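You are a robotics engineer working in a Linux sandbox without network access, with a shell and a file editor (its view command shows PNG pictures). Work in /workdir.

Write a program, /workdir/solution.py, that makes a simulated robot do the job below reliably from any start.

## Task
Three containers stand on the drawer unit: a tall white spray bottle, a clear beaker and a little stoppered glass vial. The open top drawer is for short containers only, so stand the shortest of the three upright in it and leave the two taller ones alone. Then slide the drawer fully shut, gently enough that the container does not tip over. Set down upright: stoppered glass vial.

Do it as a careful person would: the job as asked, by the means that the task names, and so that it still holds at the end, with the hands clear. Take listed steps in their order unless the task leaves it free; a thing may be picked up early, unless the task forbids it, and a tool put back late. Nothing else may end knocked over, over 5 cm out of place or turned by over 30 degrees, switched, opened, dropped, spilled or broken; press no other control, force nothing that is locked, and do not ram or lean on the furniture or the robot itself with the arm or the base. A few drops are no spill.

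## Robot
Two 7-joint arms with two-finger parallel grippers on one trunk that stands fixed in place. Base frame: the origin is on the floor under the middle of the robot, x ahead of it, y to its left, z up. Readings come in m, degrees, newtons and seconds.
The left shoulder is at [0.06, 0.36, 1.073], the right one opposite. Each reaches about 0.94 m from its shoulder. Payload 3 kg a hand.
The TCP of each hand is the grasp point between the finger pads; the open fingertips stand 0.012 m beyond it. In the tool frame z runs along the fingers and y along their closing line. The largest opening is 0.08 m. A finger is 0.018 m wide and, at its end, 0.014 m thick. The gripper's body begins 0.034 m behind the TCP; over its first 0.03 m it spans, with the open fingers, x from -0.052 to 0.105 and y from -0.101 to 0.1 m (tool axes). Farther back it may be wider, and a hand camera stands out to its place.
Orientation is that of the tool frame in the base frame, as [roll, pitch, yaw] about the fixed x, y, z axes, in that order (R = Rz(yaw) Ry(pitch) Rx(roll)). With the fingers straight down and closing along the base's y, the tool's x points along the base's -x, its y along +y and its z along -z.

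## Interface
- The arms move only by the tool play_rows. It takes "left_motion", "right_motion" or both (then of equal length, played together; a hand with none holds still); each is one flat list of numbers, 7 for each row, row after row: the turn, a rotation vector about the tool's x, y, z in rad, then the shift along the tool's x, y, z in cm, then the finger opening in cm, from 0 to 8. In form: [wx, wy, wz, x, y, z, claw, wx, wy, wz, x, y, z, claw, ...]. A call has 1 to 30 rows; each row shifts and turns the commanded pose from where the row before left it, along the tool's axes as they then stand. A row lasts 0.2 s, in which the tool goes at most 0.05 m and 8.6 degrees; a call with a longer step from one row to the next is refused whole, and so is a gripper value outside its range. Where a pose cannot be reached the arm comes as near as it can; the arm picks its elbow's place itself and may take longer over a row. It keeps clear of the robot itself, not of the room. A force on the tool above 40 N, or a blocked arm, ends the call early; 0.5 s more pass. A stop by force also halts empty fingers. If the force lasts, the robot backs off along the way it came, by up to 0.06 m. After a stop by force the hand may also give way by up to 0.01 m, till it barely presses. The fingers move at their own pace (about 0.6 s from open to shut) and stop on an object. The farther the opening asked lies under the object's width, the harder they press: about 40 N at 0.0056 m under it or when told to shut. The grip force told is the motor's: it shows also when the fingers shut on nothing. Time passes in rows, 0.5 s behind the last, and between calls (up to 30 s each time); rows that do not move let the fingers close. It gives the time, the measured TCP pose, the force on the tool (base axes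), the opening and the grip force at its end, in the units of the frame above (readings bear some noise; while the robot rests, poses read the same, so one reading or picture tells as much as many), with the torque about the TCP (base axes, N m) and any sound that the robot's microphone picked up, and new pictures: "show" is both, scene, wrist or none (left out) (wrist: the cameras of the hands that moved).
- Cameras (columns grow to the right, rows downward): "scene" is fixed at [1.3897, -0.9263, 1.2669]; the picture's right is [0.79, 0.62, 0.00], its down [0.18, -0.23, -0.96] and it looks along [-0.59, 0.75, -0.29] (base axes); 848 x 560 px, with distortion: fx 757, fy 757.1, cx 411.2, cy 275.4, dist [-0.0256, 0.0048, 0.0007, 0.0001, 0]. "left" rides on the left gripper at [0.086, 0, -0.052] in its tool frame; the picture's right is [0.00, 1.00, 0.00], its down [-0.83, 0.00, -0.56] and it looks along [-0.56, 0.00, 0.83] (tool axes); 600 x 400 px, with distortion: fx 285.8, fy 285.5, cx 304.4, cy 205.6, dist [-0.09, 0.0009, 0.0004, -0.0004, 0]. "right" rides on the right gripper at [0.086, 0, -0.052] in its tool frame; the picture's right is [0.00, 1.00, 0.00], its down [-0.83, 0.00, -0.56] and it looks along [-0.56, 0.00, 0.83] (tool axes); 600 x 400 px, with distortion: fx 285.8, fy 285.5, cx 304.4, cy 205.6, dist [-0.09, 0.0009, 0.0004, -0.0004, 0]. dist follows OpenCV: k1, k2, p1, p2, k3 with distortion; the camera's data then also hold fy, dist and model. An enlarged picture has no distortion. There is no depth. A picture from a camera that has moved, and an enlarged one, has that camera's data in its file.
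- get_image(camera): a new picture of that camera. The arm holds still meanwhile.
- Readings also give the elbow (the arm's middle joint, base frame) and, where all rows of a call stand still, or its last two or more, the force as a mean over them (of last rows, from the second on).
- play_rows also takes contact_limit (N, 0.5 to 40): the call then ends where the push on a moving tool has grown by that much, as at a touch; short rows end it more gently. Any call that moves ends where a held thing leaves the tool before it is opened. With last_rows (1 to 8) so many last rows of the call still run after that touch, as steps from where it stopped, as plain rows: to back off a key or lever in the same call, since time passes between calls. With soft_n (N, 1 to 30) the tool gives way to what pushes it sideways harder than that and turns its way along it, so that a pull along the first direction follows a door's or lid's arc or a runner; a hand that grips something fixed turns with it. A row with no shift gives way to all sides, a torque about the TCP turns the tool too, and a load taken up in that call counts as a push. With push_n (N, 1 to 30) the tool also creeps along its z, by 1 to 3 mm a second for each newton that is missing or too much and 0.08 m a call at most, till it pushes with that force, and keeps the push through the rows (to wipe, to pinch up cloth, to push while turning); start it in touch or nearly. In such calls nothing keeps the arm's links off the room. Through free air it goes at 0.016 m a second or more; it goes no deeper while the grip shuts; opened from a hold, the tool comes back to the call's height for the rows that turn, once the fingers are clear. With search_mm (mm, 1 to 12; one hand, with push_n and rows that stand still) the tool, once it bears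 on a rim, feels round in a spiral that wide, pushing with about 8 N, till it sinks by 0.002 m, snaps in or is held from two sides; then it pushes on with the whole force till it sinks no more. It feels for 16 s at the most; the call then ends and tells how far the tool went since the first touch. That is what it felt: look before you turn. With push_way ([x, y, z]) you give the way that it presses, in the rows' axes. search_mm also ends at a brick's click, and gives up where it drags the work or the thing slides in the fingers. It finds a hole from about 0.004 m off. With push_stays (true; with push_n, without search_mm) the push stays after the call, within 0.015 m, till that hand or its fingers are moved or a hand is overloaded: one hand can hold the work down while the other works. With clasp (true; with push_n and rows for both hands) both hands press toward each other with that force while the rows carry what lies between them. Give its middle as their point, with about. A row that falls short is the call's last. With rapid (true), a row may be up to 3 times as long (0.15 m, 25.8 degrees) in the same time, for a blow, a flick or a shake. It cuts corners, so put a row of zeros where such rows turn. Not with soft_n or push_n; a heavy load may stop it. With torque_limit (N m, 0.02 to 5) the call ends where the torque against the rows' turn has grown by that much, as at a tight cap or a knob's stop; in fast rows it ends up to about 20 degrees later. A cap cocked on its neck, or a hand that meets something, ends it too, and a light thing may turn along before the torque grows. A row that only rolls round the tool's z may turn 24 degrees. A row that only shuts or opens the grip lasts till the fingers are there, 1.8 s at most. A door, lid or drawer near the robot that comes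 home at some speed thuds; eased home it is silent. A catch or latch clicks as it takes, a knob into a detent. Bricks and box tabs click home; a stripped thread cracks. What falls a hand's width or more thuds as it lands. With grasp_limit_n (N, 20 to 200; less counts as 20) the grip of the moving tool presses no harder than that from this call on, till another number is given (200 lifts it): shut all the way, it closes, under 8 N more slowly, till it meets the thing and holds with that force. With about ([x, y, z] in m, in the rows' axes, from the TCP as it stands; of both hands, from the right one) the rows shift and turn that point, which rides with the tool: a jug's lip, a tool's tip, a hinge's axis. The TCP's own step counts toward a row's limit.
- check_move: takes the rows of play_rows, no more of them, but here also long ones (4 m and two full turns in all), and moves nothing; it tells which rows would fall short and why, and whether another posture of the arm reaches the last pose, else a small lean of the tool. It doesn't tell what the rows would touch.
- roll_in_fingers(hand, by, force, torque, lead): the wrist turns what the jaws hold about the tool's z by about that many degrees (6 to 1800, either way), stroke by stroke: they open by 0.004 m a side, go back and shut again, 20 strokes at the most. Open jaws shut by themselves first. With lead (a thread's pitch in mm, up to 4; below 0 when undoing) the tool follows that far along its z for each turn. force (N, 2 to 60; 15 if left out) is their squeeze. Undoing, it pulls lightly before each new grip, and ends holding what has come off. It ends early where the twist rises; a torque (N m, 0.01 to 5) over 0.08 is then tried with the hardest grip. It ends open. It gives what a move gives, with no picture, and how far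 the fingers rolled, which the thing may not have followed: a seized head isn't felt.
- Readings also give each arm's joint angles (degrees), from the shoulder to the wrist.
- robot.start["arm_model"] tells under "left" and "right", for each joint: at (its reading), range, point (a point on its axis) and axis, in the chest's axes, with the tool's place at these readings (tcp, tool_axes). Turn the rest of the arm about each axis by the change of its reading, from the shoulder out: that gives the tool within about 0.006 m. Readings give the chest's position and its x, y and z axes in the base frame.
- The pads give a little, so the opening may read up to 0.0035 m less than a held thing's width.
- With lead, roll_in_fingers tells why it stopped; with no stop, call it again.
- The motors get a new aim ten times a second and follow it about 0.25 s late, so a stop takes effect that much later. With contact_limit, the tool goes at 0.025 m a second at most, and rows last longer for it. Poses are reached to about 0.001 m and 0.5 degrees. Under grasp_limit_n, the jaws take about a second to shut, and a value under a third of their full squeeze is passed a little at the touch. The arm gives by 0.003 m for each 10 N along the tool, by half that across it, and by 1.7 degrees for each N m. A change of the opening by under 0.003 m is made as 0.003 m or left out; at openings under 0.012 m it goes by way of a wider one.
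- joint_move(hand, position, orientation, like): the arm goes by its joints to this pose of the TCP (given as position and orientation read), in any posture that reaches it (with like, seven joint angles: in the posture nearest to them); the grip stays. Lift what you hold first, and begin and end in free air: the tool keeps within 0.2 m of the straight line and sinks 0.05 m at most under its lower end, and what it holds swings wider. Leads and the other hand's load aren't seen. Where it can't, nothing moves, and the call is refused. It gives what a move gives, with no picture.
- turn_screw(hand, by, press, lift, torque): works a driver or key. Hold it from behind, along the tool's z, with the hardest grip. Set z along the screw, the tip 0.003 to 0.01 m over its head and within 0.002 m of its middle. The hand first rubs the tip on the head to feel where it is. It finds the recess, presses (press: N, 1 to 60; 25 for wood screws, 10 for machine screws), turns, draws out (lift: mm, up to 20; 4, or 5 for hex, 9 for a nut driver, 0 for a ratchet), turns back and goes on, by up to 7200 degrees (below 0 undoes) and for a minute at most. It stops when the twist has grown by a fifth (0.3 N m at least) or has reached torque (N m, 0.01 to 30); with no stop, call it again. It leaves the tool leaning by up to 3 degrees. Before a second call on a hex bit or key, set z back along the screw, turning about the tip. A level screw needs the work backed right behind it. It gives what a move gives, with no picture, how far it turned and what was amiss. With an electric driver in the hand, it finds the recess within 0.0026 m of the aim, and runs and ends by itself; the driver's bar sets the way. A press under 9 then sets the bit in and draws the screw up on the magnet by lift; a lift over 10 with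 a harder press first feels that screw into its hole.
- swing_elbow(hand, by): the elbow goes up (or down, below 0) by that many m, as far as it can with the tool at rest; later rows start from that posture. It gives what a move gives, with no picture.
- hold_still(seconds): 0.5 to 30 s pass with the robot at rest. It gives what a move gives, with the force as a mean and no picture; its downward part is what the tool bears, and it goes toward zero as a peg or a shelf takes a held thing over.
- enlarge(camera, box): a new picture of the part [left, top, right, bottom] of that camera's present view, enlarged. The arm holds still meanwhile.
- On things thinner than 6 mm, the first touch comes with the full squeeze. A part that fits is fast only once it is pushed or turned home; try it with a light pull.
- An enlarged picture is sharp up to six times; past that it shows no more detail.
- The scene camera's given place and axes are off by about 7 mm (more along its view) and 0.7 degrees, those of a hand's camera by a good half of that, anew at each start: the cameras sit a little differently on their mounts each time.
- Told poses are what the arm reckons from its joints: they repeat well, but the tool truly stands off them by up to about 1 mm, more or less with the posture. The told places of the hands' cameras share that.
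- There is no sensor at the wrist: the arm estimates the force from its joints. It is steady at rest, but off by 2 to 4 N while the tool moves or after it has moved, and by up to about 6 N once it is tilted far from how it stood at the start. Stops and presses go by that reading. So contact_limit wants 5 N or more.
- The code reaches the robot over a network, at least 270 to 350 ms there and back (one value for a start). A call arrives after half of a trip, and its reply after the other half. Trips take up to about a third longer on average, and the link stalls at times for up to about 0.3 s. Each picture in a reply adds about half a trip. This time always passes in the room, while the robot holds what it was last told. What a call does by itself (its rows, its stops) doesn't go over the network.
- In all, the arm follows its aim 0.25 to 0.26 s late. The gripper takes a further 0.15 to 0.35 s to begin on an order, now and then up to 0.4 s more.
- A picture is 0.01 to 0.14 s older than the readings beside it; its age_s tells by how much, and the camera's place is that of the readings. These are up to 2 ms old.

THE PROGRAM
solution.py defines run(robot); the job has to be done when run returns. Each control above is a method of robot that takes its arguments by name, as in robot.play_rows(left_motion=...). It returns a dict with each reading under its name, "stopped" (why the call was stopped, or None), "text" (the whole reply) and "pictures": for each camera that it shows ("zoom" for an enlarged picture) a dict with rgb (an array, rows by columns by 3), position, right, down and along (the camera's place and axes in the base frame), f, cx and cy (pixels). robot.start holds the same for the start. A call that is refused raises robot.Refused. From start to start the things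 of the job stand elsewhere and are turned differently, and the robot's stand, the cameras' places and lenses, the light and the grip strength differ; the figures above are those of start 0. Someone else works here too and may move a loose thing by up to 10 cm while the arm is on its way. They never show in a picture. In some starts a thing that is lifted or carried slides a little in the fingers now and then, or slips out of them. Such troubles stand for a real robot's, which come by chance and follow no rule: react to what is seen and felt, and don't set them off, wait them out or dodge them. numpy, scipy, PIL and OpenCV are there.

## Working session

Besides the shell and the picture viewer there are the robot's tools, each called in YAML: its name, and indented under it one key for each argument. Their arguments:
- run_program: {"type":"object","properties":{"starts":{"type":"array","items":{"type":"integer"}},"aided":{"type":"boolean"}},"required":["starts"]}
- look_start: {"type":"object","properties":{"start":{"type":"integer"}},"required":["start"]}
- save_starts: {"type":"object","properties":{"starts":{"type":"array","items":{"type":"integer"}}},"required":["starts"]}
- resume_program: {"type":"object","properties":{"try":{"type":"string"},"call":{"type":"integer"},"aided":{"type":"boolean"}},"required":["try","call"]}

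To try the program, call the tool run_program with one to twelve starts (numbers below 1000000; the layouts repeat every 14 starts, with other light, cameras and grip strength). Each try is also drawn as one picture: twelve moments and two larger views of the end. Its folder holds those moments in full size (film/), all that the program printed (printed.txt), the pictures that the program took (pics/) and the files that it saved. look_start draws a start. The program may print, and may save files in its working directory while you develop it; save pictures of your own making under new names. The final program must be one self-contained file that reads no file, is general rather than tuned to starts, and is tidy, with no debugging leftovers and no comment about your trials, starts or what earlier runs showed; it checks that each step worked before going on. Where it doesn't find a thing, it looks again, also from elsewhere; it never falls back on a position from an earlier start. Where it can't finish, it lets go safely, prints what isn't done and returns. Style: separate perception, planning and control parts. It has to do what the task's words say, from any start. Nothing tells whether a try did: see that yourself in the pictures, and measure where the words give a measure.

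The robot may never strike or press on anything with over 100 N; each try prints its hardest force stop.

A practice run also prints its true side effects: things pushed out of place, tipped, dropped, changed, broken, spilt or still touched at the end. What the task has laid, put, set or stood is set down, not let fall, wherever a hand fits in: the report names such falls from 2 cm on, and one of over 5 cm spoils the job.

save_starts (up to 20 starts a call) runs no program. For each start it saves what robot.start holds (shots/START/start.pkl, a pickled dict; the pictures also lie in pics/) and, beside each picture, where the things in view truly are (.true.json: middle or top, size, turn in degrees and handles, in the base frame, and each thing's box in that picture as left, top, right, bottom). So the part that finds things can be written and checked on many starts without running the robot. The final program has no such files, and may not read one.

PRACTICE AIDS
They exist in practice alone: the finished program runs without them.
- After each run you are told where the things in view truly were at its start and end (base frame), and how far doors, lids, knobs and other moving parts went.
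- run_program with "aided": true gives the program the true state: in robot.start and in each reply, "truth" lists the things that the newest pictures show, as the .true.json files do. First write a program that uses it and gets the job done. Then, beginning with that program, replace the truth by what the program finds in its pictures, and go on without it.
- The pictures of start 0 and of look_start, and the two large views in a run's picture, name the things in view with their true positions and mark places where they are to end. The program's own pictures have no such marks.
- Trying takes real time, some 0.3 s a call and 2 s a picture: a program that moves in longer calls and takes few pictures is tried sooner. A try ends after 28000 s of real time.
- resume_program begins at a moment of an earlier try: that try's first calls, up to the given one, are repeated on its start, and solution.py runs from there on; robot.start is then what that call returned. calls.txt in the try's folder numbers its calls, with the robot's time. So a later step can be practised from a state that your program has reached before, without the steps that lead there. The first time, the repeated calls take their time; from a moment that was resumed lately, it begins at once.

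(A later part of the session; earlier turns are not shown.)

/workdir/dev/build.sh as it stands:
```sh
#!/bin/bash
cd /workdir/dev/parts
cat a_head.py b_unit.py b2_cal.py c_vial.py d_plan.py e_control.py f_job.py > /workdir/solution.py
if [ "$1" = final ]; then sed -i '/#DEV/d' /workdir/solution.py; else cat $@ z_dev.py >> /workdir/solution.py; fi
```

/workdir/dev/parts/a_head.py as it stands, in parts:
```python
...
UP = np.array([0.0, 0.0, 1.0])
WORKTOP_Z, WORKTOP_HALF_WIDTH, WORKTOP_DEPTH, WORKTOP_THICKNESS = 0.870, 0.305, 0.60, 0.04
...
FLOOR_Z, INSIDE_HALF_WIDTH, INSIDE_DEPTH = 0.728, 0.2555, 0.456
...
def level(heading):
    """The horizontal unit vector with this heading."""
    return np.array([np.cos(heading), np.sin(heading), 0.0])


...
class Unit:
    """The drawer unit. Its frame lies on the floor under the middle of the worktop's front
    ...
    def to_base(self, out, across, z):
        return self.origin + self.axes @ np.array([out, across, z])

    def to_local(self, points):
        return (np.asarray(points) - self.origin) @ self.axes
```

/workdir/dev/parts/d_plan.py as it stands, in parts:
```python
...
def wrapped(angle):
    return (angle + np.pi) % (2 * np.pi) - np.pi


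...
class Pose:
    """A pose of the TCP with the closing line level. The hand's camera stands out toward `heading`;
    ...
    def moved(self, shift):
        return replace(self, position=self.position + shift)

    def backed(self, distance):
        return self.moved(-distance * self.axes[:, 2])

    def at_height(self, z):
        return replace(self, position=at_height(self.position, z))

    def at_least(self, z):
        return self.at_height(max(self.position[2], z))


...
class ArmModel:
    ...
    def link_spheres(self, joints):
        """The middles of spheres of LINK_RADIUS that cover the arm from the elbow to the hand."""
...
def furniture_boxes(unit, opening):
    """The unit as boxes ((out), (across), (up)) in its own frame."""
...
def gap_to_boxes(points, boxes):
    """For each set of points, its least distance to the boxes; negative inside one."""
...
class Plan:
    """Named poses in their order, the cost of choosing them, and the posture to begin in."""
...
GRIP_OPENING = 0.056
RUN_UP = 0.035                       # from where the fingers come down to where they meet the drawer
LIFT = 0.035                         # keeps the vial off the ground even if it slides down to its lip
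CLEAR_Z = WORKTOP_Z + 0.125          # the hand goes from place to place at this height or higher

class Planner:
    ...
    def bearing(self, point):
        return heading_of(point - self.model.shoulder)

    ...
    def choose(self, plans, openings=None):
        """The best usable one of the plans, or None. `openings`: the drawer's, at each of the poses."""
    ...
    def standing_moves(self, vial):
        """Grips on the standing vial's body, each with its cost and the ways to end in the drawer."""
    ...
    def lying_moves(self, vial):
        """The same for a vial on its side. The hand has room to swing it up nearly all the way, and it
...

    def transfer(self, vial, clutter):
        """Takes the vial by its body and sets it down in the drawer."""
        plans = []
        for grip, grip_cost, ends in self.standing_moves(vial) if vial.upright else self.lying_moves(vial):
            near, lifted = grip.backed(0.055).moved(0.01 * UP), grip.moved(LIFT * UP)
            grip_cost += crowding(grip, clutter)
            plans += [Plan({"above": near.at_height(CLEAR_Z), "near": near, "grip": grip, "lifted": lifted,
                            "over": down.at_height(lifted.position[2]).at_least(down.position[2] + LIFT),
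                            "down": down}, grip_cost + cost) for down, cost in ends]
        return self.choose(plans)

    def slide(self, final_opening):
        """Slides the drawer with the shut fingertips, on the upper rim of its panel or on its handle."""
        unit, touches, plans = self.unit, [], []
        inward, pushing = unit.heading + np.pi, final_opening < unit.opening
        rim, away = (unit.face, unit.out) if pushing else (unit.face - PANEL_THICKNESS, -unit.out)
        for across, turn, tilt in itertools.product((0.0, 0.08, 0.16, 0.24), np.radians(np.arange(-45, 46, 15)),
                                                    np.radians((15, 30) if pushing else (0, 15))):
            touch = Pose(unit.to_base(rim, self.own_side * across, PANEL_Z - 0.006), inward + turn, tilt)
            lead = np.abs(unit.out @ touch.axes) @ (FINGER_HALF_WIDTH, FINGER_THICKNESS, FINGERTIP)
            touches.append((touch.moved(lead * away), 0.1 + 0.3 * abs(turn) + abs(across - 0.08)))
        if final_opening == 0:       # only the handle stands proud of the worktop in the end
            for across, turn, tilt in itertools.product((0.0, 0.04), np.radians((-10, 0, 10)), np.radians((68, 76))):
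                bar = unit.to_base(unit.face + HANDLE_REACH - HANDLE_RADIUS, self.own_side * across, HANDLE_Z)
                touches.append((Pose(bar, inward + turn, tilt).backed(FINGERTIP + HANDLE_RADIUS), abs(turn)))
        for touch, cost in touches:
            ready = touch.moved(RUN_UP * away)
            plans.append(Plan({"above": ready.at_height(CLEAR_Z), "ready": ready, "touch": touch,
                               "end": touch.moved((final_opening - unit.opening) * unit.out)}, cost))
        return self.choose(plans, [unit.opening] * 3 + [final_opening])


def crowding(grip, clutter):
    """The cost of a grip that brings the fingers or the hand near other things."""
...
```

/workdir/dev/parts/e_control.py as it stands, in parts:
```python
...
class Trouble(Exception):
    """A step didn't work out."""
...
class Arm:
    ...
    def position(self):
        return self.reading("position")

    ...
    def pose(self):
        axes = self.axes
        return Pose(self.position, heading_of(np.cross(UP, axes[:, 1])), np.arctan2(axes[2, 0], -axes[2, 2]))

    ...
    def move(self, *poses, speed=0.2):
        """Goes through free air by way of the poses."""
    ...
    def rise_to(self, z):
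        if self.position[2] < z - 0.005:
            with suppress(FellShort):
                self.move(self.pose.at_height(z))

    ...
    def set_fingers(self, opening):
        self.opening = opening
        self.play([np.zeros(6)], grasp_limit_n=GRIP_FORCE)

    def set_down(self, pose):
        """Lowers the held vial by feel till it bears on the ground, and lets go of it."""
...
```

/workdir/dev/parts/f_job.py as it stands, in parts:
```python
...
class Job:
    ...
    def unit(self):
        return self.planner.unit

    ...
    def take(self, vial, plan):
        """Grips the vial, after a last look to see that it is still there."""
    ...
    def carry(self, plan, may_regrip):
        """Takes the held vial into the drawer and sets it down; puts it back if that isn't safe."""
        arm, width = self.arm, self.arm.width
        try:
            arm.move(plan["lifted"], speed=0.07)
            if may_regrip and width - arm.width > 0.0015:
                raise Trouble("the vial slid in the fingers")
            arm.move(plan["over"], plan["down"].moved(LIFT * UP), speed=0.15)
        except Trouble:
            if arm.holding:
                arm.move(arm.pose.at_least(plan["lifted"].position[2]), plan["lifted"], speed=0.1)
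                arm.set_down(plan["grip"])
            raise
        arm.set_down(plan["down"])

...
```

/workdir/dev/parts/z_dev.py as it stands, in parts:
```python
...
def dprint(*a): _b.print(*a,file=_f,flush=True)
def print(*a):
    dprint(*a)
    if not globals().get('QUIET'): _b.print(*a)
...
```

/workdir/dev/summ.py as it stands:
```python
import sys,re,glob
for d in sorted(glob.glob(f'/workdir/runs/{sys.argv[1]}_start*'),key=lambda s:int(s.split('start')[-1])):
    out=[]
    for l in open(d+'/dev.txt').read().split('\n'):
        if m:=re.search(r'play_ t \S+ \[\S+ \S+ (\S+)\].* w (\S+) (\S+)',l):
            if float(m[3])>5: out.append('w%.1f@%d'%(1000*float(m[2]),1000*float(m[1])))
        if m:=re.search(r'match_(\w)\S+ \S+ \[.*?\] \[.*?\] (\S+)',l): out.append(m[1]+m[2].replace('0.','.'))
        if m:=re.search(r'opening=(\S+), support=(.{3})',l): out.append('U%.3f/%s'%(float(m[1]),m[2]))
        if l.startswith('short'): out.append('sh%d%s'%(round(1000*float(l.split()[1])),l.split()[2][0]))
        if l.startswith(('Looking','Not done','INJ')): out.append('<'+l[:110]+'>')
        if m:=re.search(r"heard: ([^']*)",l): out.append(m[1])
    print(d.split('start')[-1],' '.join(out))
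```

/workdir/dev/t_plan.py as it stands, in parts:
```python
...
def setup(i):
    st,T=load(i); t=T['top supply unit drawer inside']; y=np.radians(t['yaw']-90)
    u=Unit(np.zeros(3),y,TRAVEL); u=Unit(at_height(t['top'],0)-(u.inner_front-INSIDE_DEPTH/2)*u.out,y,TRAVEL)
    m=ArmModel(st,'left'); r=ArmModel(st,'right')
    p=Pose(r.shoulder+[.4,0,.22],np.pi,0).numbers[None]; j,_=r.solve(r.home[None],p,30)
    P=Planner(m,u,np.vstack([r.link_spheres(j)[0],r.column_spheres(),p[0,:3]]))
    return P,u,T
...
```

View /workdir/v/a.png

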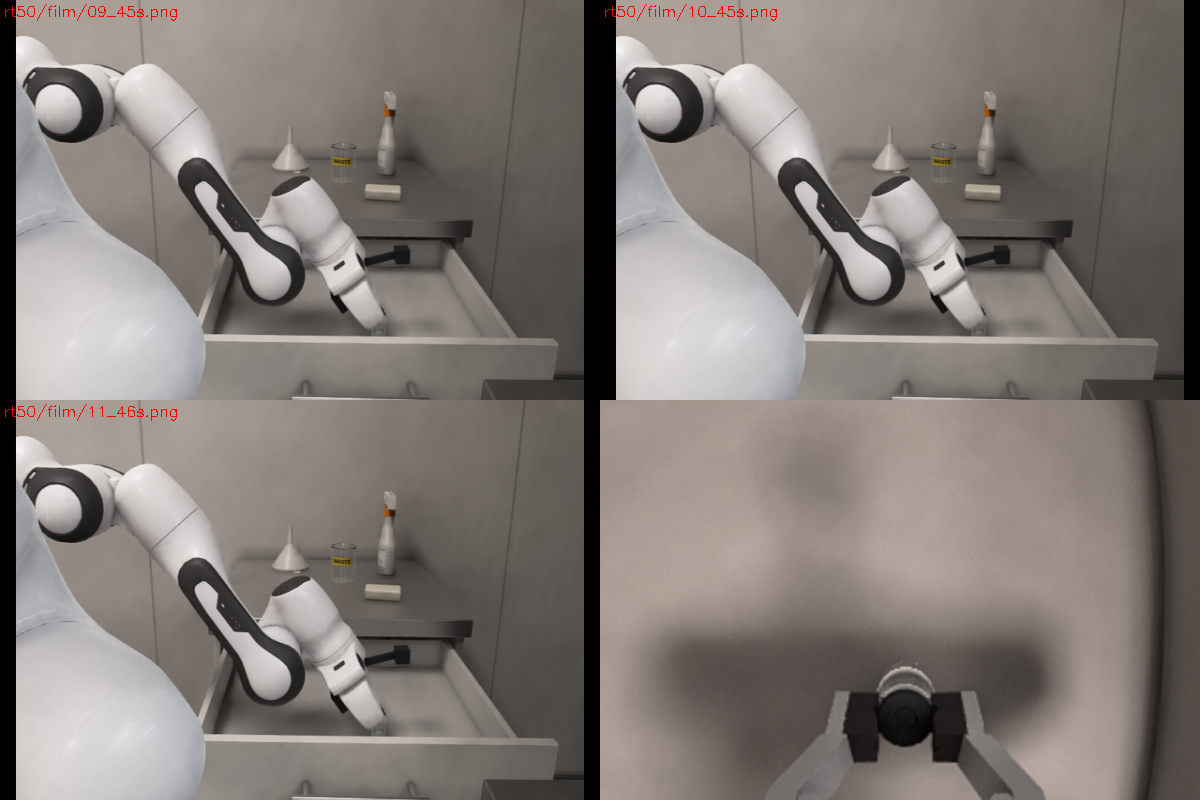

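```bash
cd /workdir && cat > solution.py <<'E'
def run(robot):
    for k in range(2):
        r=robot.play_rows(left_motion=[0,0,0,0,0,-k*3,5.6]*2,show='wrist')
        print([l for l in r['text'].split('\n') if 'heard' in l],r.get('heard'),[k for k in r if not k.startswith(('left','right'))],[(t['centre'],t['tilt'],t['foot_top_z']) for t in r['truth'] if 'stopper' in t['name']])
E
```

```text
(no output)
```

resume_program:
  try: "008_start50"
  call: 17
  aided: true

```text
start 50: the program ran to its end; ended at 48 s after 2 calls; force stops 0; side effects: none; picture: runs/010_start50/film.png
truly, at the start (base frame, m): stoppered vial middle [0.838, 0.202, 0.894], turned -135.0 degrees; top supply unit drawer inside top [0.68, -0.098, 0.728], turned -45.0 degrees; top supply unit drawer middle [0.634, -0.144, 0.744], slid to 0.445 (shut 0.0, open 0.445); rubber stopper middle [0.838, 0.202, 0.916], turned -135.0 degrees
truly, at the end (base frame, m): stoppered vial middle [0.658, -0.2, 0.752], turned -159.0 degrees; top supply unit drawer inside top [0.68, -0.098, 0.728], turned -45.0 degrees; top supply unit drawer middle [0.634, -0.144, 0.744], slid to 0.445 (shut 0.0, open 0.445); rubber stopper middle [0.659, -0.2, 0.774], turned -152.0 degrees; cleanroom sponge middle [0.989, 0.041, 0.883]
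truly, parts that move: top supply unit drawer slides from 0 (shut) to 445 (open) mm: 445 at the start, 445 to 445 on the way, 445 at the end
['heard: snap'] snap ['stopped', 'text', 't', 'chest position', 'chest axes', 'heard', 'truth', 'pictures'] [([0.658, -0.2, 0.752], 0, [0.728, 0.776]), ([0.659, -0.2, 0.774], 0, [0.769, 0.78])]
[] None ['stopped', 'text', 't', 'chest position', 'chest axes', 'truth', 'pictures'] [([0.658, -0.2, 0.752], 0, [0.728, 0.776]), ([0.659, -0.2, 0.774], 0, [0.769, 0.78])]
```

```bash
cd /workdir/dev && python - <<'E'
s=open('parts/d_plan.py').read()
s=s.replace('''LIFT = 0.035                         # keeps the vial off the ground even if it slides down to its lip
''','''LIFT = 0.019                         # over the worktop, so that a slip does no harm there
HOVER = 0.04                         # from this height the vial is lowered by feel: it may hang low
''')
a=s.index('    def transfer'); b=s.index('    def slide')
s=s[:a]+'''    def transfer(self, vial, clutter):
        """Takes the vial by its body, brings it to the worktop's brink and sets it down in the drawer."""
        to_brink = max(-self.unit.to_local(vial.middle)[0] - 0.04, 0.0) * self.unit.out
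        lift = 0.045 if in_the_way(clutter, vial.middle, to_brink + 0.04 * self.unit.out) else LIFT
        plans = []
        for grip, grip_cost, ends in self.standing_moves(vial) if vial.upright else self.lying_moves(vial):
            near, lifted = grip.backed(0.055).moved(0.01 * UP), grip.moved(lift * UP)
            poses = {"above": near.at_height(CLEAR_Z), "near": near, "grip": grip,
                     "lifted": lifted, "brink": lifted.moved(to_brink)}
            grip_cost += crowding(grip, clutter) + 0.5 * crowding(poses["brink"], clutter)
            for down, cost in ends:
                over = down.moved(HOVER * UP).at_least(lifted.position[2])
                plans.append(Plan({**poses, "over": over, "down": down}, grip_cost + cost))
        return self.choose(plans)

'''+s[b:]
s=s.rstrip('\n')+'''


def in_the_way(clutter, begin, way):
    """Whether something lies on or close beside the level way from `begin`."""
    offsets = (clutter - begin) * (1, 1, 0)
    aside = offsets - np.outer(np.clip(offsets @ way / (way @ way), 0, 1), way)
    return bool((np.linalg.norm(aside, axis=1) < 0.04).any())
'''
open('parts/d_plan.py','w').write(s)
s=open('parts/f_job.py').read()
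a=s.index('            arm.move(plan["lifted"], speed=0.07)'); b=s.index('                arm.set_down(plan["grip"])')
s=s[:a]+'''            for name, speed in (("lifted", 0.06), ("brink", 0.15)):
                arm.move(plan[name], speed=speed)
                if may_regrip and width - arm.width > 0.002:
                    raise Trouble("the vial slid in the fingers")
            arm.move(plan["over"], plan["down"].moved(HOVER * UP))
        except Trouble:
            if arm.holding:
                back = plan["lifted"].moved(0.008 * UP)
                arm.move(arm.pose.at_least(back.position[2]), back, speed=0.12)
'''+s[b:]
open('parts/f_job.py','w').write(s)
E
cat > parts/x_inj.py <<'E'

# practice only: topple the vial first, or pretend it stood elsewhere, or pretend it tipped on the ride
_Job=Job
class Job(_Job):
    def locate_unit(self):
        super().locate_unit()
        rng=self.rng=np.random.default_rng(int(self.robot.start['left_position'][0]*1e4)+SEED)
        self.fake=MODE=='moved'; self.ride=MODE=='moved'
        if MODE!='lying': return
        arm=self.arm
        vial,cl=self.search(None); pl=self.planner.transfer(vial,cl); self.take(vial,pl); arm.move(pl['lifted'].moved(.02*UP))
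        drawer=rng.random()<.6
        for _ in range(40):
            h=rng.uniform(-np.pi,np.pi)
            p=self.unit.to_base(rng.uniform(.1,.28),rng.uniform(-.15,.1),FLOOR_Z+.03) if drawer else self.unit.to_base(rng.uniform(-.18,-.05),self.unit.to_local(vial.middle)[1]+rng.uniform(-.03,.02),WORKTOP_Z+.03)
            d=Pose(p,h,pl['grip'].tilt-np.radians(50))
            q=self.planner.choose([Plan({'a':pl['lifted'].moved(.05*UP),'o':d.at_least(.94),'d':d},0)])
            if q: break
        arm.move(q['a'],q['o'],q['d']); arm.set_fingers(GRIP_OPENING); arm.rise_to(CLEAR_Z)
        dprint('INJ drawer',drawer,'stopper toward',round(np.degrees(wrapped(h+np.pi-self.planner.bearing(p)))),self.unit.to_local(p)[:2].round(2))
    def search(self,place):
        v,c=super().search(place)
        if self.fake:
            self.fake=False; d=self.rng.uniform(.015,.1)*level(self.planner.bearing(v.middle)+self.rng.uniform(1.6,4.7)); dprint('INJ',d)
            v=replace(v,middle=v.middle+d)
        return v,c
    def check_ride(self,*a):
        super().check_ride(*a)
        if self.ride: self.ride=self.stowed=False; dprint('INJ ride')
E
echo "MODE='moved';SEED=0" > parts/m.py; sed -i 's/if float(m\[3\])>5:/if float(m[3])>5 and float(m[2])>.001:/' summ.py; ./build.sh x_inj.py m.py
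```

```text
(no output)
```

run_program:
  starts: [50,51,45,53]
  aided: true

```text
start 50: the program ran to its end; ended at 208 s after 78 calls; force stops 0; side effects: none; picture: runs/011_start50/film.png
truly, at the start (base frame, m): stoppered vial middle [0.838, 0.202, 0.894], turned -135.0 degrees; top supply unit drawer inside top [0.68, -0.098, 0.728], turned -45.0 degrees; top supply unit drawer middle [0.634, -0.144, 0.744], slid to 0.445 (shut 0.0, open 0.445); rubber stopper middle [0.838, 0.202, 0.916], turned -135.0 degrees
truly, at the end (base frame, m): stoppered vial middle [0.973, 0.121, 0.752], turned -156.0 degrees; top supply unit drawer middle [0.949, 0.171, 0.744], slid to -0.0 (shut 0.0, open 0.445); cleanroom sponge middle [0.989, 0.041, 0.883]; rubber stopper middle [0.973, 0.121, 0.775], turned -156.0 degrees; waste beaker middle [1.037, 0.217, 0.917], turned -135.0 degrees
truly, parts that move: top supply unit drawer slides from 0 (shut) to 445 (open) mm: 445 at the start, -0 to 445 on the way, -0 at the end; second supply unit drawer slides from 0 (shut) to 445 (open) mm: 0 at the start, 0 to 0 on the way, 0 at the end
Looking again: the vial is no longer where it was
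Done: the vial stands in the drawer, and the drawer is shut.

start 51: the program ran to its end; ended at 209 s after 78 calls; force stops 0; side effects: none; picture: runs/011_start51/film.png
truly, at the start (base frame, m): stoppered vial middle [0.437, 0.8, 0.894], turned -90.0 degrees; top supply unit drawer inside top [0.5, 0.511, 0.728], turned 0.0 degrees; top supply unit drawer middle [0.5, 0.447, 0.744], slid to 0.445 (shut 0.0, open 0.445); digital scale middle [0.73, -0.33, 0.929], turned -90.0 degrees; digital scale tare button middle [0.644, -0.385, 0.939], slid to -0.0 (shut 0.0, open 0.002)
truly, at the end (base frame, m): stoppered vial middle [0.6, 0.877, 0.752], turned -148.0 degrees; top supply unit drawer middle [0.5, 0.892, 0.744], slid to -0.0 (shut 0.0, open 0.445); cleanroom sponge middle [0.62, 0.828, 0.883]; waste beaker middle [0.567, 0.952, 0.917], turned -90.0 degrees; rubber stopper middle [0.6, 0.877, 0.775], turned -148.0 degrees; inspection lamp button middle [0.837, -0.181, 1.177], slid to -0.0 (shut 0.0, open 0.004)
truly, parts that move: top supply unit drawer slides from 0 (shut) to 445 (open) mm: 445 at the start, -0 to 445 on the way, -0 at the end; digital scale tare button slides from 0 (shut) to 2 (open) mm: -0 at the start, -0 to -0 on the way, -0 at the end; second supply unit drawer slides from 0 (shut) to 445 (open) mm: 0 at the start, 0 to 0 on the way, 0 at the end; third supply unit drawer slides from 0 (shut) to 445 (open) mm: 0 at the start, 0 to 0 on the way, 0 at the end; inspection lamp button slides from 0 (shut) to 4 (open) mm: -0 at the start, -0 to -0 on the way, -0 at the end
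Looking again: the vial is no longer where it was
Done: the vial stands in the drawer, and the drawer is shut.

start 45: the program ran to its end; ended at 205 s after 73 calls; force stops 0; side effects: none; picture: runs/011_start45/film.png
truly, at the start (base frame, m): stoppered vial middle [0.95, 0.252, 0.894], turned -135.0 degrees; top supply unit drawer inside top [0.75, 0.043, 0.728], turned -45.0 degrees; top supply unit drawer middle [0.705, -0.002, 0.744], slid to 0.445 (shut 0.0, open 0.445)
truly, at the end (base frame, m): stoppered vial middle [1.073, 0.294, 0.752], turned -143.0 degrees; top supply unit drawer middle [1.02, 0.313, 0.744], slid to -0.0 (shut 0.0, open 0.445); cleanroom sponge middle [1.059, 0.183, 0.883]; inspection lamp button middle [0.499, -0.685, 1.177], slid to -0.0 (shut 0.0, open 0.004); waste beaker middle [1.15, 0.267, 0.917], turned -135.0 degrees; rubber stopper middle [1.073, 0.294, 0.775], turned -143.0 degrees
truly, parts that move: top supply unit drawer slides from 0 (shut) to 445 (open) mm: 445 at the start, -0 to 445 on the way, -0 at the end; second supply unit drawer slides from 0 (shut) to 445 (open) mm: 0 at the start, 0 to 0 on the way, 0 at the end; third supply unit drawer slides from 0 (shut) to 445 (open) mm: 0 at the start, 0 to 0 on the way, 0 at the end; inspection lamp button slides from 0 (shut) to 4 (open) mm: -0 at the start, -0 to -0 on the way, -0 at the end
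Looking again: the vial is no longer where it was
Done: the vial stands in the drawer, and the drawer is shut.

start 53: the program ran to its end; ended at 219 s after 79 calls; force stops 0; side effects: none; picture: runs/011_start53/film.png
truly, at the start (base frame, m): stoppered vial middle [0.695, 0.224, 0.894], turned -135.0 degrees; top supply unit drawer inside top [0.609, -0.098, 0.728], turned -45.0 degrees; top supply unit drawer middle [0.564, -0.143, 0.744], slid to 0.445 (shut 0.0, open 0.445); rubber stopper middle [0.695, 0.224, 0.916], turned -135.0 degrees
truly, at the end (base frame, m): stoppered vial middle [0.829, 0.199, 0.752], turned -110.0 degrees; top supply unit drawer middle [0.878, 0.171, 0.744], slid to -0.0 (shut 0.0, open 0.445); cleanroom sponge middle [0.918, 0.041, 0.883]; rubber stopper middle [0.829, 0.199, 0.775], turned -110.0 degrees; waste beaker middle [0.894, 0.24, 0.917], turned -135.0 degrees
truly, parts that move: top supply unit drawer slides from 0 (shut) to 445 (open) mm: 445 at the start, -0 to 445 on the way, -0 at the end; second supply unit drawer slides from 0 (shut) to 445 (open) mm: 0 at the start, 0 to 0 on the way, 0 at the end; third supply unit drawer slides from 0 (shut) to 445 (open) mm: 0 at the start, 0 to 0 on the way, 0 at the end
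Looking again: the vial is no longer where it was
Done: the vial stands in the drawer, and the drawer is shut.
```

```bash
cd /workdir/dev && python summ.py 011; echo "MODE='lying';SEED=0" > parts/m.py; ./build.sh x_inj.py m.py
```

```text
45 U0.435/9.2 U0.445/8.1 s.38 s.59 <INJ [-0.0022  0.0824  0.    ]> s.34 <Looking again: the vial is no longer where it was> s.30 s.58 s.52 w22.0@890 w22.0@935 w22.0@934 w21.5@788 w21.5@751 w21.5@751 s.75 sh0F U0.290/8.1 s.72 <INJ ride> sh1F s.76 sh1F U0.288/8.1 s.72 click sh0T
50 U0.435/8.4 U0.445/7.3 s.59 s.56 <INJ [-0.0411 -0.045   0.    ]> s.89 <Looking again: the vial is no longer where it was> s.67 s.61 s.66 w22.2@890 w22.2@908 w20.8@909 w20.8@788 w20.8@758 w20.8@757 s.70 sh1F U0.254/7.3 s.63 <INJ ride> sh-1F s.67 sh0F U0.248/7.3 s.67 click sh0T
51 U0.447/7.9 U0.445/7.3 s.53 s.61 <INJ [ 0.0109 -0.0553  0.    ]> s.80 <Looking again: the vial is no longer where it was> s.76 s.66 s.75 w22.3@890 w22.3@908 w22.3@909 w22.0@789 w22.0@748 s.91 sh0F U0.248/7.3 s.75 <INJ ride> sh0F s.80 sh1F U0.248/7.3 s.71 click sh0T
53 U0.411/7.0 U0.443/7.0 s.47 s.45 <INJ [-0.0158  0.0935  0.    ]> s.61 <Looking again: the vial is no longer where it was> s.24 s.52 s.48 w22.1@890 w22.0@935 w22.0@935 w22.0@788 w22.0@748 s.57 sh-1F U0.250/7.0 s.53 <INJ ride> sh1F s.57 sh1F U0.250/7.0 s.53 click sh2T
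```

run_program:
  starts: [42,44,47,48,49,23]
  aided: true

```text
start 42: the program ran to its end; ended at 265 s after 91 calls; force stops 1, the hardest at 40 N; side effects: none; picture: runs/012_start42/film.png
truly, at the start (base frame, m): stoppered vial middle [0.935, 0.267, 0.894], turned -135.0 degrees; top supply unit drawer inside top [0.75, 0.043, 0.728], turned -45.0 degrees; top supply unit drawer middle [0.705, -0.002, 0.744], slid to 0.445 (shut 0.0, open 0.445); rubber stopper middle [0.935, 0.267, 0.916], turned -135.0 degrees
truly, at the end (base frame, m): stoppered vial middle [1.01, 0.308, 0.752], turned 150.0 degrees; top supply unit drawer middle [1.02, 0.313, 0.744], slid to -0.0 (shut 0.0, open 0.445); cleanroom sponge middle [1.059, 0.183, 0.883]; inspection lamp button middle [0.499, -0.685, 1.177], slid to -0.0 (shut 0.0, open 0.004); rubber stopper middle [1.01, 0.308, 0.775], turned 150.0 degrees; waste beaker middle [1.135, 0.282, 0.917], turned -135.0 degrees
truly, parts that move: top supply unit drawer slides from 0 (shut) to 445 (open) mm: 445 at the start, 0 to 445 on the way, -0 at the end; second supply unit drawer slides from 0 (shut) to 445 (open) mm: 0 at the start, 0 to 0 on the way, 0 at the end; third supply unit drawer slides from 0 (shut) to 445 (open) mm: 0 at the start, 0 to 0 on the way, 0 at the end; inspection lamp button slides from 0 (shut) to 4 (open) mm: -0 at the start, -0 to -0 on the way, -0 at the end
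Looking again: stopped in row 15 (left hand): the arm was blocked; the commanded pose is now the measured one
Done: the vial stands in the drawer, and the drawer is shut.

start 44: the program ran to its end; ended at 163 s after 57 calls; force stops 0; side effects: none; picture: runs/012_start44/film.png
truly, at the start (base frame, m): stoppered vial middle [0.772, 0.359, 0.894], turned -135.0 degrees; top supply unit drawer inside top [0.715, 0.008, 0.728], turned -45.0 degrees; top supply unit drawer middle [0.67, -0.037, 0.744], slid to 0.445 (shut 0.0, open 0.445); rubber stopper middle [0.772, 0.359, 0.916], turned -135.0 degrees
truly, at the end (base frame, m): stoppered vial middle [0.998, 0.295, 0.752], turned -134.0 degrees; top supply unit drawer middle [0.984, 0.277, 0.744], slid to -0.0 (shut 0.0, open 0.445); cleanroom sponge middle [1.024, 0.147, 0.883]; waste beaker middle [0.971, 0.375, 0.917], turned -135.0 degrees; rubber stopper middle [0.998, 0.295, 0.775], turned -134.0 degrees; inspection lamp button middle [0.464, -0.72, 1.177], slid to -0.0 (shut 0.0, open 0.004)
truly, parts that move: top supply unit drawer slides from 0 (shut) to 445 (open) mm: 445 at the start, -0 to 445 on the way, -0 at the end; second supply unit drawer slides from 0 (shut) to 445 (open) mm: 0 at the start, 0 to 0 on the way, 0 at the end; inspection lamp button slides from 0 (shut) to 4 (open) mm: -0 at the start, -0 to -0 on the way, -0 at the end
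Done: the vial stands in the drawer, and the drawer is shut.

start 47: the program crashed; ended at 39 s after 16 calls; force stops 0; side effects: sample vial is still touched; picture: runs/012_start47/film.png
truly, at the start (base frame, m): stoppered vial middle [0.935, 0.267, 0.894], turned -135.0 degrees; top supply unit drawer inside top [0.75, 0.043, 0.728], turned -45.0 degrees; top supply unit drawer middle [0.705, -0.002, 0.744], slid to 0.445 (shut 0.0, open 0.445); rubber stopper middle [0.935, 0.267, 0.916], turned -135.0 degrees
truly, at the end (base frame, m): stoppered vial middle [0.937, 0.267, 0.934], turned -135.0 degrees; top supply unit drawer inside top [0.75, 0.043, 0.728], turned -45.0 degrees; top supply unit drawer middle [0.705, -0.002, 0.744], slid to 0.445 (shut 0.0, open 0.445); rubber stopper middle [0.937, 0.267, 0.956], turned -135.0 degrees; cleanroom sponge middle [1.059, 0.183, 0.883]; waste beaker middle [1.135, 0.282, 0.917], turned -135.0 degrees; funnel middle [1.124, 0.485, 0.932], turned -115.0 degrees; second supply unit drawer middle [1.02, 0.313, 0.609], slid to 0.0 (shut 0.0, open 0.445); alcohol spray bottle middle [1.279, 0.332, 0.982], turned -135.0 degrees; inspection lamp button middle [0.499, -0.685, 1.177], slid to -0.0 (shut 0.0, open 0.004)
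truly, parts that move: top supply unit drawer slides from 0 (shut) to 445 (open) mm: 445 at the start, 445 to 445 on the way, 445 at the end; second supply unit drawer slides from 0 (shut) to 445 (open) mm: 0 at the start, 0 to 0 on the way, 0 at the end; third supply unit drawer slides from 0 (shut) to 445 (open) mm: 0 at the start, 0 to 0 on the way, 0 at the end; inspection lamp button slides from 0 (shut) to 4 (open) mm: -0 at the start, -0 to -0 on the way, -0 at the end
Traceback (most recent call last):
  File "solution.py", line 1145, in run
    try: _run(s)
         ~~~~^^^
  File "solution.py", line 1080, in run
    job.work()
    ~~~~~~~~^^
  File "solution.py", line 1057, in work
    self.locate_unit()
    ~~~~~~~~~~~~~~~~^^
  File "solution.py", line 1107, in locate_unit
    arm.move(q['a'],q['o'],q['d']); arm.set_fingers(GRIP_OPENING); arm.rise_to(CLEAR_Z)
             ~^^^^^
TypeError: 'NoneType' object is not subscriptable

start 48: the program ran to its end; ended at 175 s after 66 calls; force stops 0; side effects: none; picture: runs/012_start48/film.png
truly, at the start (base frame, m): stoppered vial middle [0.776, 0.214, 0.894], turned -135.0 degrees; top supply unit drawer inside top [0.68, -0.098, 0.728], turned -45.0 degrees; top supply unit drawer middle [0.634, -0.143, 0.744], slid to 0.445 (shut 0.0, open 0.445); rubber stopper middle [0.776, 0.214, 0.916], turned -135.0 degrees
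truly, at the end (base frame, m): stoppered vial middle [0.936, 0.166, 0.752], turned 108.0 degrees; top supply unit drawer middle [0.949, 0.171, 0.744], slid to -0.0 (shut 0.0, open 0.445); cleanroom sponge middle [0.989, 0.041, 0.883]; rubber stopper middle [0.936, 0.166, 0.775], turned 108.0 degrees; waste beaker middle [0.975, 0.23, 0.917], turned -135.0 degrees
truly, parts that move: top supply unit drawer slides from 0 (shut) to 445 (open) mm: 445 at the start, 0 to 445 on the way, -0 at the end; second supply unit drawer slides from 0 (shut) to 445 (open) mm: 0 at the start, 0 to 0 on the way, 0 at the end; third supply unit drawer slides from 0 (shut) to 445 (open) mm: 0 at the start, 0 to 0 on the way, 0 at the end
Done: the vial stands in the drawer, and the drawer is shut.

start 49: the program ran to its end; ended at 193 s after 69 calls; force stops 0; side effects: none; picture: runs/012_start49/film.png
truly, at the start (base frame, m): stoppered vial middle [0.796, 0.123, 0.894], turned -135.0 degrees; top supply unit drawer inside top [0.609, -0.098, 0.728], turned -45.0 degrees; top supply unit drawer middle [0.564, -0.144, 0.744], slid to 0.445 (shut 0.0, open 0.445); rubber stopper middle [0.796, 0.123, 0.916], turned -135.0 degrees; cleanroom sponge middle [0.918, 0.041, 0.883]
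truly, at the end (base frame, m): stoppered vial middle [0.87, 0.159, 0.752], turned 137.0 degrees; top supply unit drawer middle [0.878, 0.171, 0.744], slid to -0.0 (shut 0.0, open 0.445); cleanroom sponge middle [0.918, 0.041, 0.883]; rubber stopper middle [0.87, 0.159, 0.775], turned 137.0 degrees; waste beaker middle [0.995, 0.138, 0.917], turned -135.0 degrees
truly, parts that move: top supply unit drawer slides from 0 (shut) to 445 (open) mm: 445 at the start, -0 to 445 on the way, -0 at the end; second supply unit drawer slides from 0 (shut) to 445 (open) mm: 0 at the start, 0 to 0 on the way, 0 at the end; third supply unit drawer slides from 0 (shut) to 445 (open) mm: 0 at the start, 0 to 0 on the way, 0 at the end
Done: the vial stands in the drawer, and the drawer is shut.

start 23: the program ran to its end; ended at 186 s after 67 calls; force stops 0; side effects: none; picture: runs/012_start23/film.png
truly, at the start (base frame, m): stoppered vial middle [0.437, 0.8, 0.894], turned -90.0 degrees; top supply unit drawer inside top [0.5, 0.511, 0.728], turned 0.0 degrees; top supply unit drawer middle [0.5, 0.447, 0.744], slid to 0.445 (shut 0.0, open 0.445); rubber stopper middle [0.437, 0.8, 0.916], turned -90.0 degrees
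truly, at the end (base frame, m): stoppered vial middle [0.501, 0.878, 0.752], turned 40.0 degrees; top supply unit drawer middle [0.5, 0.892, 0.744], slid to -0.0 (shut 0.0, open 0.445); cleanroom sponge middle [0.62, 0.828, 0.883]; rubber stopper middle [0.501, 0.878, 0.775], turned 40.0 degrees; waste beaker middle [0.567, 0.952, 0.917], turned -90.0 degrees; inspection lamp button middle [0.837, -0.181, 1.177], slid to -0.0 (shut 0.0, open 0.004)
truly, parts that move: top supply unit drawer slides from 0 (shut) to 445 (open) mm: 445 at the start, -0 to 445 on the way, -0 at the end; digital scale tare button slides from 0 (shut) to 2 (open) mm: -0 at the start, -0 to -0 on the way, -0 at the end; second supply unit drawer slides from 0 (shut) to 445 (open) mm: 0 at the start, 0 to 0 on the way, 0 at the end; third supply unit drawer slides from 0 (shut) to 445 (open) mm: 0 at the start, 0 to 0 on the way, 0 at the end; inspection lamp button slides from 0 (shut) to 4 (open) mm: -0 at the start, -0 to -0 on the way, -0 at the end
Done: the vial stands in the drawer, and the drawer is shut.
```

```bash
cd /workdir/dev && python summ.py 012
```

```text
23 U0.411/6.3 U0.443/7.0 s.57 s.64 s.93 w22.5@889 w22.5@928 w22.5@942 w22.1@760 <INJ drawer True stopper toward -1 [0.12 0.07]> s.12 l.12 s.06 l.39 s.06 l.39 w21.0@744 w21.0@763 w21.0@763 w21.0@796 w21.0@759 s.91 sh1F U0.250/7.0 s.68 click sh-1T
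42 U0.423/7.7 U0.445/7.6 s.46 s.57 s.82 w23.5@889 w23.5@928 w23.5@758 <INJ drawer True stopper toward -105 [0.24 0.02]> s.13 l.14 s.11 l.32 s.05 l.42 w21.9@744 w21.9@763 w21.9@763 w21.9@795 w21.9@770 w21.3@743 <Looking again: stopped in row 15 (left hand): the arm was blocked; the commanded pose is now the measured one> s.06 l.39 w21.3@744 w21.3@763 w21.3@763 w21.3@784 w21.3@743 s.07 l.45 w21.6@743 w21.6@763 w21.6@763 w21.6@796 w21.6@796 w21.6@758 s.69 sh-2F U0.252/7.6 s.74 click sh1T
44 U0.447/9.5 U0.445/8.4 s.60 s.53 s.75 w23.5@890 w23.5@928 w23.5@900 <INJ drawer False stopper toward -91 [-0.18 -0.19]> s.22 s.10 l.40 w22.1@887 w22.1@905 w22.1@905 w22.1@798 w22.1@758 s.68 sh1F U0.288/8.4 s.66 click sh-1T
47 U0.435/8.2 U0.443/7.9 s.54 s.64 s.84 w23.8@889 w23.8@928
48 U0.447/8.7 U0.445/7.1 s.55 s.46 s.57 w22.9@890 w22.9@929 w22.9@941 w22.9@900 <INJ drawer False stopper toward -36 [-0.13 -0.16]> s.15 l.41 s.12 l.47 w22.0@886 w22.0@905 w22.0@905 w22.0@905 w22.0@797 w21.7@757 s.66 sh1F U0.254/7.1 s.62 click sh2T
49 U0.435/6.5 U0.447/7.0 s.51 s.64 s.76 w21.8@890 w21.8@928 w21.8@942 w21.8@757 <INJ drawer True stopper toward -1 [ 0.15 -0.08]> s.11 l.13 s.09 l.37 s.07 l.46 w22.6@744 w22.6@763 w22.6@763 w22.6@797 w22.6@797 w22.6@754 s.75 sh-1F U0.248/7.0 s.76 click sh4T
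```

```bash
cd /workdir/runs; grep -n -B8 -A3 "blocked" 012_start42/dev.txt | sed -E 's/ +/ /g; s/\{.camera.: .left.\}//; s/Pose\(position=array//g' | cut -c1-200 | head -12; grep "^the vial" 012_start42/dev.txt | sed -n 2p | sed -E 's/Pose\(position=array//g; s/([0-9]\.[0-9]{3})[0-9]+/\1/g'; ls 012_start42/film | tr '\n' ' '
```

```text
38- match_lying_vial 0.728 [0.2295 0.0245] [ 0.7152 -0.0249] 0.42 [0.11 0.47 0.37] 45
39-the vial Plan(poses={'above': ([ 0.7291, -0.0109, 0.995 ]), heading=0.7853981633974481, tilt=-0.3665191429188092), 'near': ([ 0.7291, -0.0109, 0.8058]), heading=0.7853981633974481, tilt=-0.36651914
40- # 27 play_ t 74.4 [0.7288, -0.0098, 0.9948] [-180.0, 20.9, 45.5] F [0.3, -1.3, 0.5] w 0.0564 0.1 q [29, 56, -12, 43, 29, 90, -115] 
41- # 28 play_ t 77.6 [0.7291, -0.0119, 0.806] [-180.0, 21.0, 44.9] F [-0.7, -1.8, 1.8] w 0.0564 0.0 q [30, 68, -11, 49, 32, 74, -122] 
42- # 29 play_ t 79.8 [0.7152, -0.0263, 0.7445] [-180.0, 21.0, 44.9] F [0.8, -0.5, 1.1] w 0.0564 0.0 q [31, 74, -10, 48, 31, 69, -122] 
43- # 30 play_ t 81.3 [0.7153, -0.0259, 0.7444] [-180.0, 21.0, 44.9] F [0.7, -0.4, 1.5] w 0.0219 19.8 q [31, 74, -10, 48, 31, 69, -122] 
44- # 31 play_ t 82.7 [0.7146, -0.025, 0.7638] [-179.9, 21.0, 44.9] F [-0.1, -0.4, 2.2] w 0.0219 19.7 q [31, 71, -10, 51, 31, 69, -122] 
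45- # 32 play_ t 83.8 [0.7157, -0.0243, 0.7636] [-180.0, 21.0, 44.9] F [-0.4, -1.7, 2.4] w 0.0219 20.0 q [31, 71, -10, 50, 31, 69, -122] 
46: # 33 play_ t 87.5 [0.7203, 0.0062, 0.7958] [179.2, -41.6, 20.6] F [-0.4, -3.6, 0.0] w 0.0219 19.3 q [70, 66, -46, 94, 7, 14, -113] stopped in row 15 (left hand): the arm was blocked; the commanded
47- # 34 play_ t 91.7 [0.7153, -0.0236, 0.7709] [-179.9, 21.2, 44.9] F [-0.3, -1.5, 0.7] w 0.0219 20.1 q [31, 70, -9, 51, 31, 70, -122] ['the left forearm leant on something, up to 7 N', 'stops so far
48- # 35 play_ t 96.7 [0.7148, -0.0244, 0.7435] [-179.8, 21.2, 45.4] F [1.6, -1.0, 0.7] w 0.0213 19.5 q [30, 74, -8, 48, 31, 68, -122] stopped in row 21 (left hand): the force on the tool changed by a
49- # 36 play_ t 97.9 [0.715, -0.0241, 0.7435] [180.0, 21.2, 45.3] F [-0.9, 0.0, -0.2] w 0.0483 0.2 q [30, 73, -8, 49, 31, 68, -122] stopped in row 1 (left hand): the force on the tool passed its limi
the vial Plan(poses={'above': ([ 0.716, -0.022 ,  0.995 ]), heading=0.715, tilt=0.0), 'near': ([ 0.716, -0.022 ,  0.809]), heading=0.715, tilt=0.0), 'grip': ([ 0.716, -0.022 ,  0.744]), heading=0.715, tilt=0.0), 'lifted': ([ 0.716, -0.022 ,  0.763]), heading=0.715, tilt=0.0), 'brink': ([ 0.716, -0.022 ,  0.763]), heading=0.715, tilt=0.0), 'over': ([ 0.692 , -0.013,  0.784]), heading=2.608, tilt=0.0), 'down': ([ 0.692 , -0.013,  0.744]), heading=2.608, tilt=0.0)}, cost=3.0, joints=array([ 0.490,  0.779,  0.058,  1.099, -0.042,  1.263, -1.881]))
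00_0s.png 01_18s.png 02_34s.png 03_55s.png 04_74s.png 05_88s.png 06_115s.png 07_131s.png 08_157s.png 09_192s.png 10_221s.png 11_265s.png 
```

```bash
cd /workdir/dev; grep -E "# (34|36) " ../runs/012_start42/dev.txt | cut -c130-; cat > t_clear.py <<'E'
from t_plan import *
for pre in sys.argv[1:]:
  for d in sorted(glob.glob(f'/workdir/runs/{pre}_start*'),key=lambda s:int(s.split('start')[-1])):
    i=int(d.split('start')[-1]); P,u,T=setup(i%14); op=TRAVEL; rows=[]; shut=False
    for l in open(d+'/dev.txt'):
        if m:=re.search(r'^Unit.*opening=(\S+),',l): op=float(m[1])
        if l.startswith("the drawer's front"): shut=True
        if m:=re.search(r'# (\d+) .* t \S+ (\[.*?\]) .* q (\[.*?\])',l):
            if m[1]=='1': continue
            q=np.radians(eval(m[3]))[None]; p=u.to_local(eval(m[2])); o=op
            if shut and p[2]<.83: o=min(op,max(0,p[0]+OVERHANG-(.012 if p[2]>.8 else .053)))
            S=u.to_local(P.model.link_spheres(q)[0]); g=gap_to_boxes(S[:,None],furniture_boxes(u,o))-LINK_RADIUS
            rows.append((round(g.min()*1000),int(g.argmin()),'#'+m[1],'shut' if shut else 'stow',eval(m[3])[2]))
    print(pre,i,i%14,[min(r for r in rows if r[3]==k) for k in ('stow','shut') if any(r[3]==k for r in rows)])
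E
OPENBLAS_NUM_THREADS=1 python t_clear.py 008 011 012
```

```text
122]  ['the left forearm leant on something, up to 7 N', 'stops so far: 1']
] stopped in row 1 (left hand): the force on the tool passed its limit at 40 N (the readings are from after the stop); the commanded pose is now the measured one ['stops so far: 2, the hardest at 40 N']
008 40 12 [(55, 5, '#18', 'stow', 0), (65, 9, '#30', 'shut', -2)]
008 41 13 [(66, 5, '#18', 'stow', 0), (68, 9, '#31', 'shut', -25)]
008 42 0 [(45, 5, '#18', 'stow', 1), (68, 9, '#29', 'shut', -5)]
008 43 1 [(34, 5, '#18', 'stow', 0), (65, 9, '#29', 'shut', -7)]
008 44 2 [(56, 5, '#18', 'stow', 0), (65, 9, '#29', 'shut', -1)]
008 45 3 [(33, 5, '#18', 'stow', 1), (66, 9, '#32', 'shut', -3)]
008 46 4 [(46, 5, '#18', 'stow', 0), (65, 9, '#32', 'shut', -6)]
008 47 5 [(46, 5, '#18', 'stow', 1), (64, 9, '#29', 'shut', -22)]
008 48 6 [(55, 5, '#18', 'stow', 0), (64, 9, '#29', 'shut', 1)]
008 49 7 [(67, 9, '#19', 'stow', -1), (64, 9, '#29', 'shut', -3)]
008 50 8 [(57, 9, '#14', 'stow', -1), (67, 9, '#31', 'shut', -8)]
008 51 9 [(67, 9, '#14', 'stow', 48), (72, 9, '#44', 'shut', 116)]
011 45 3 [(45, 6, '#22', 'stow', 15), (60, 9, '#44', 'shut', -15)]
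011 50 8 [(47, 5, '#28', 'stow', -1), (67, 9, '#64', 'shut', -2)]
011 51 9 [(70, 9, '#29', 'stow', 48), (61, 9, '#49', 'shut', 9)]
011 53 11 [(44, 6, '#29', 'stow', -23), (64, 9, '#40', 'shut', 7)]
012 23 9 [(45, 6, '#18', 'stow', 19), (68, 9, '#53', 'shut', 0)]
012 42 0 [(25, 5, '#33', 'stow', -46), (65, 9, '#80', 'shut', -25)]
012 44 2 [(26, 5, '#31', 'stow', -56), (64, 9, '#41', 'shut', -4)]
012 47 5 [(71, 9, '#14', 'stow', 0)]
012 48 6 [(37, 7, '#37', 'stow', 17), (65, 9, '#52', 'shut', -1)]
012 49 7 [(37, 7, '#41', 'stow', 13), (64, 9, '#56', 'shut', -4)]
```

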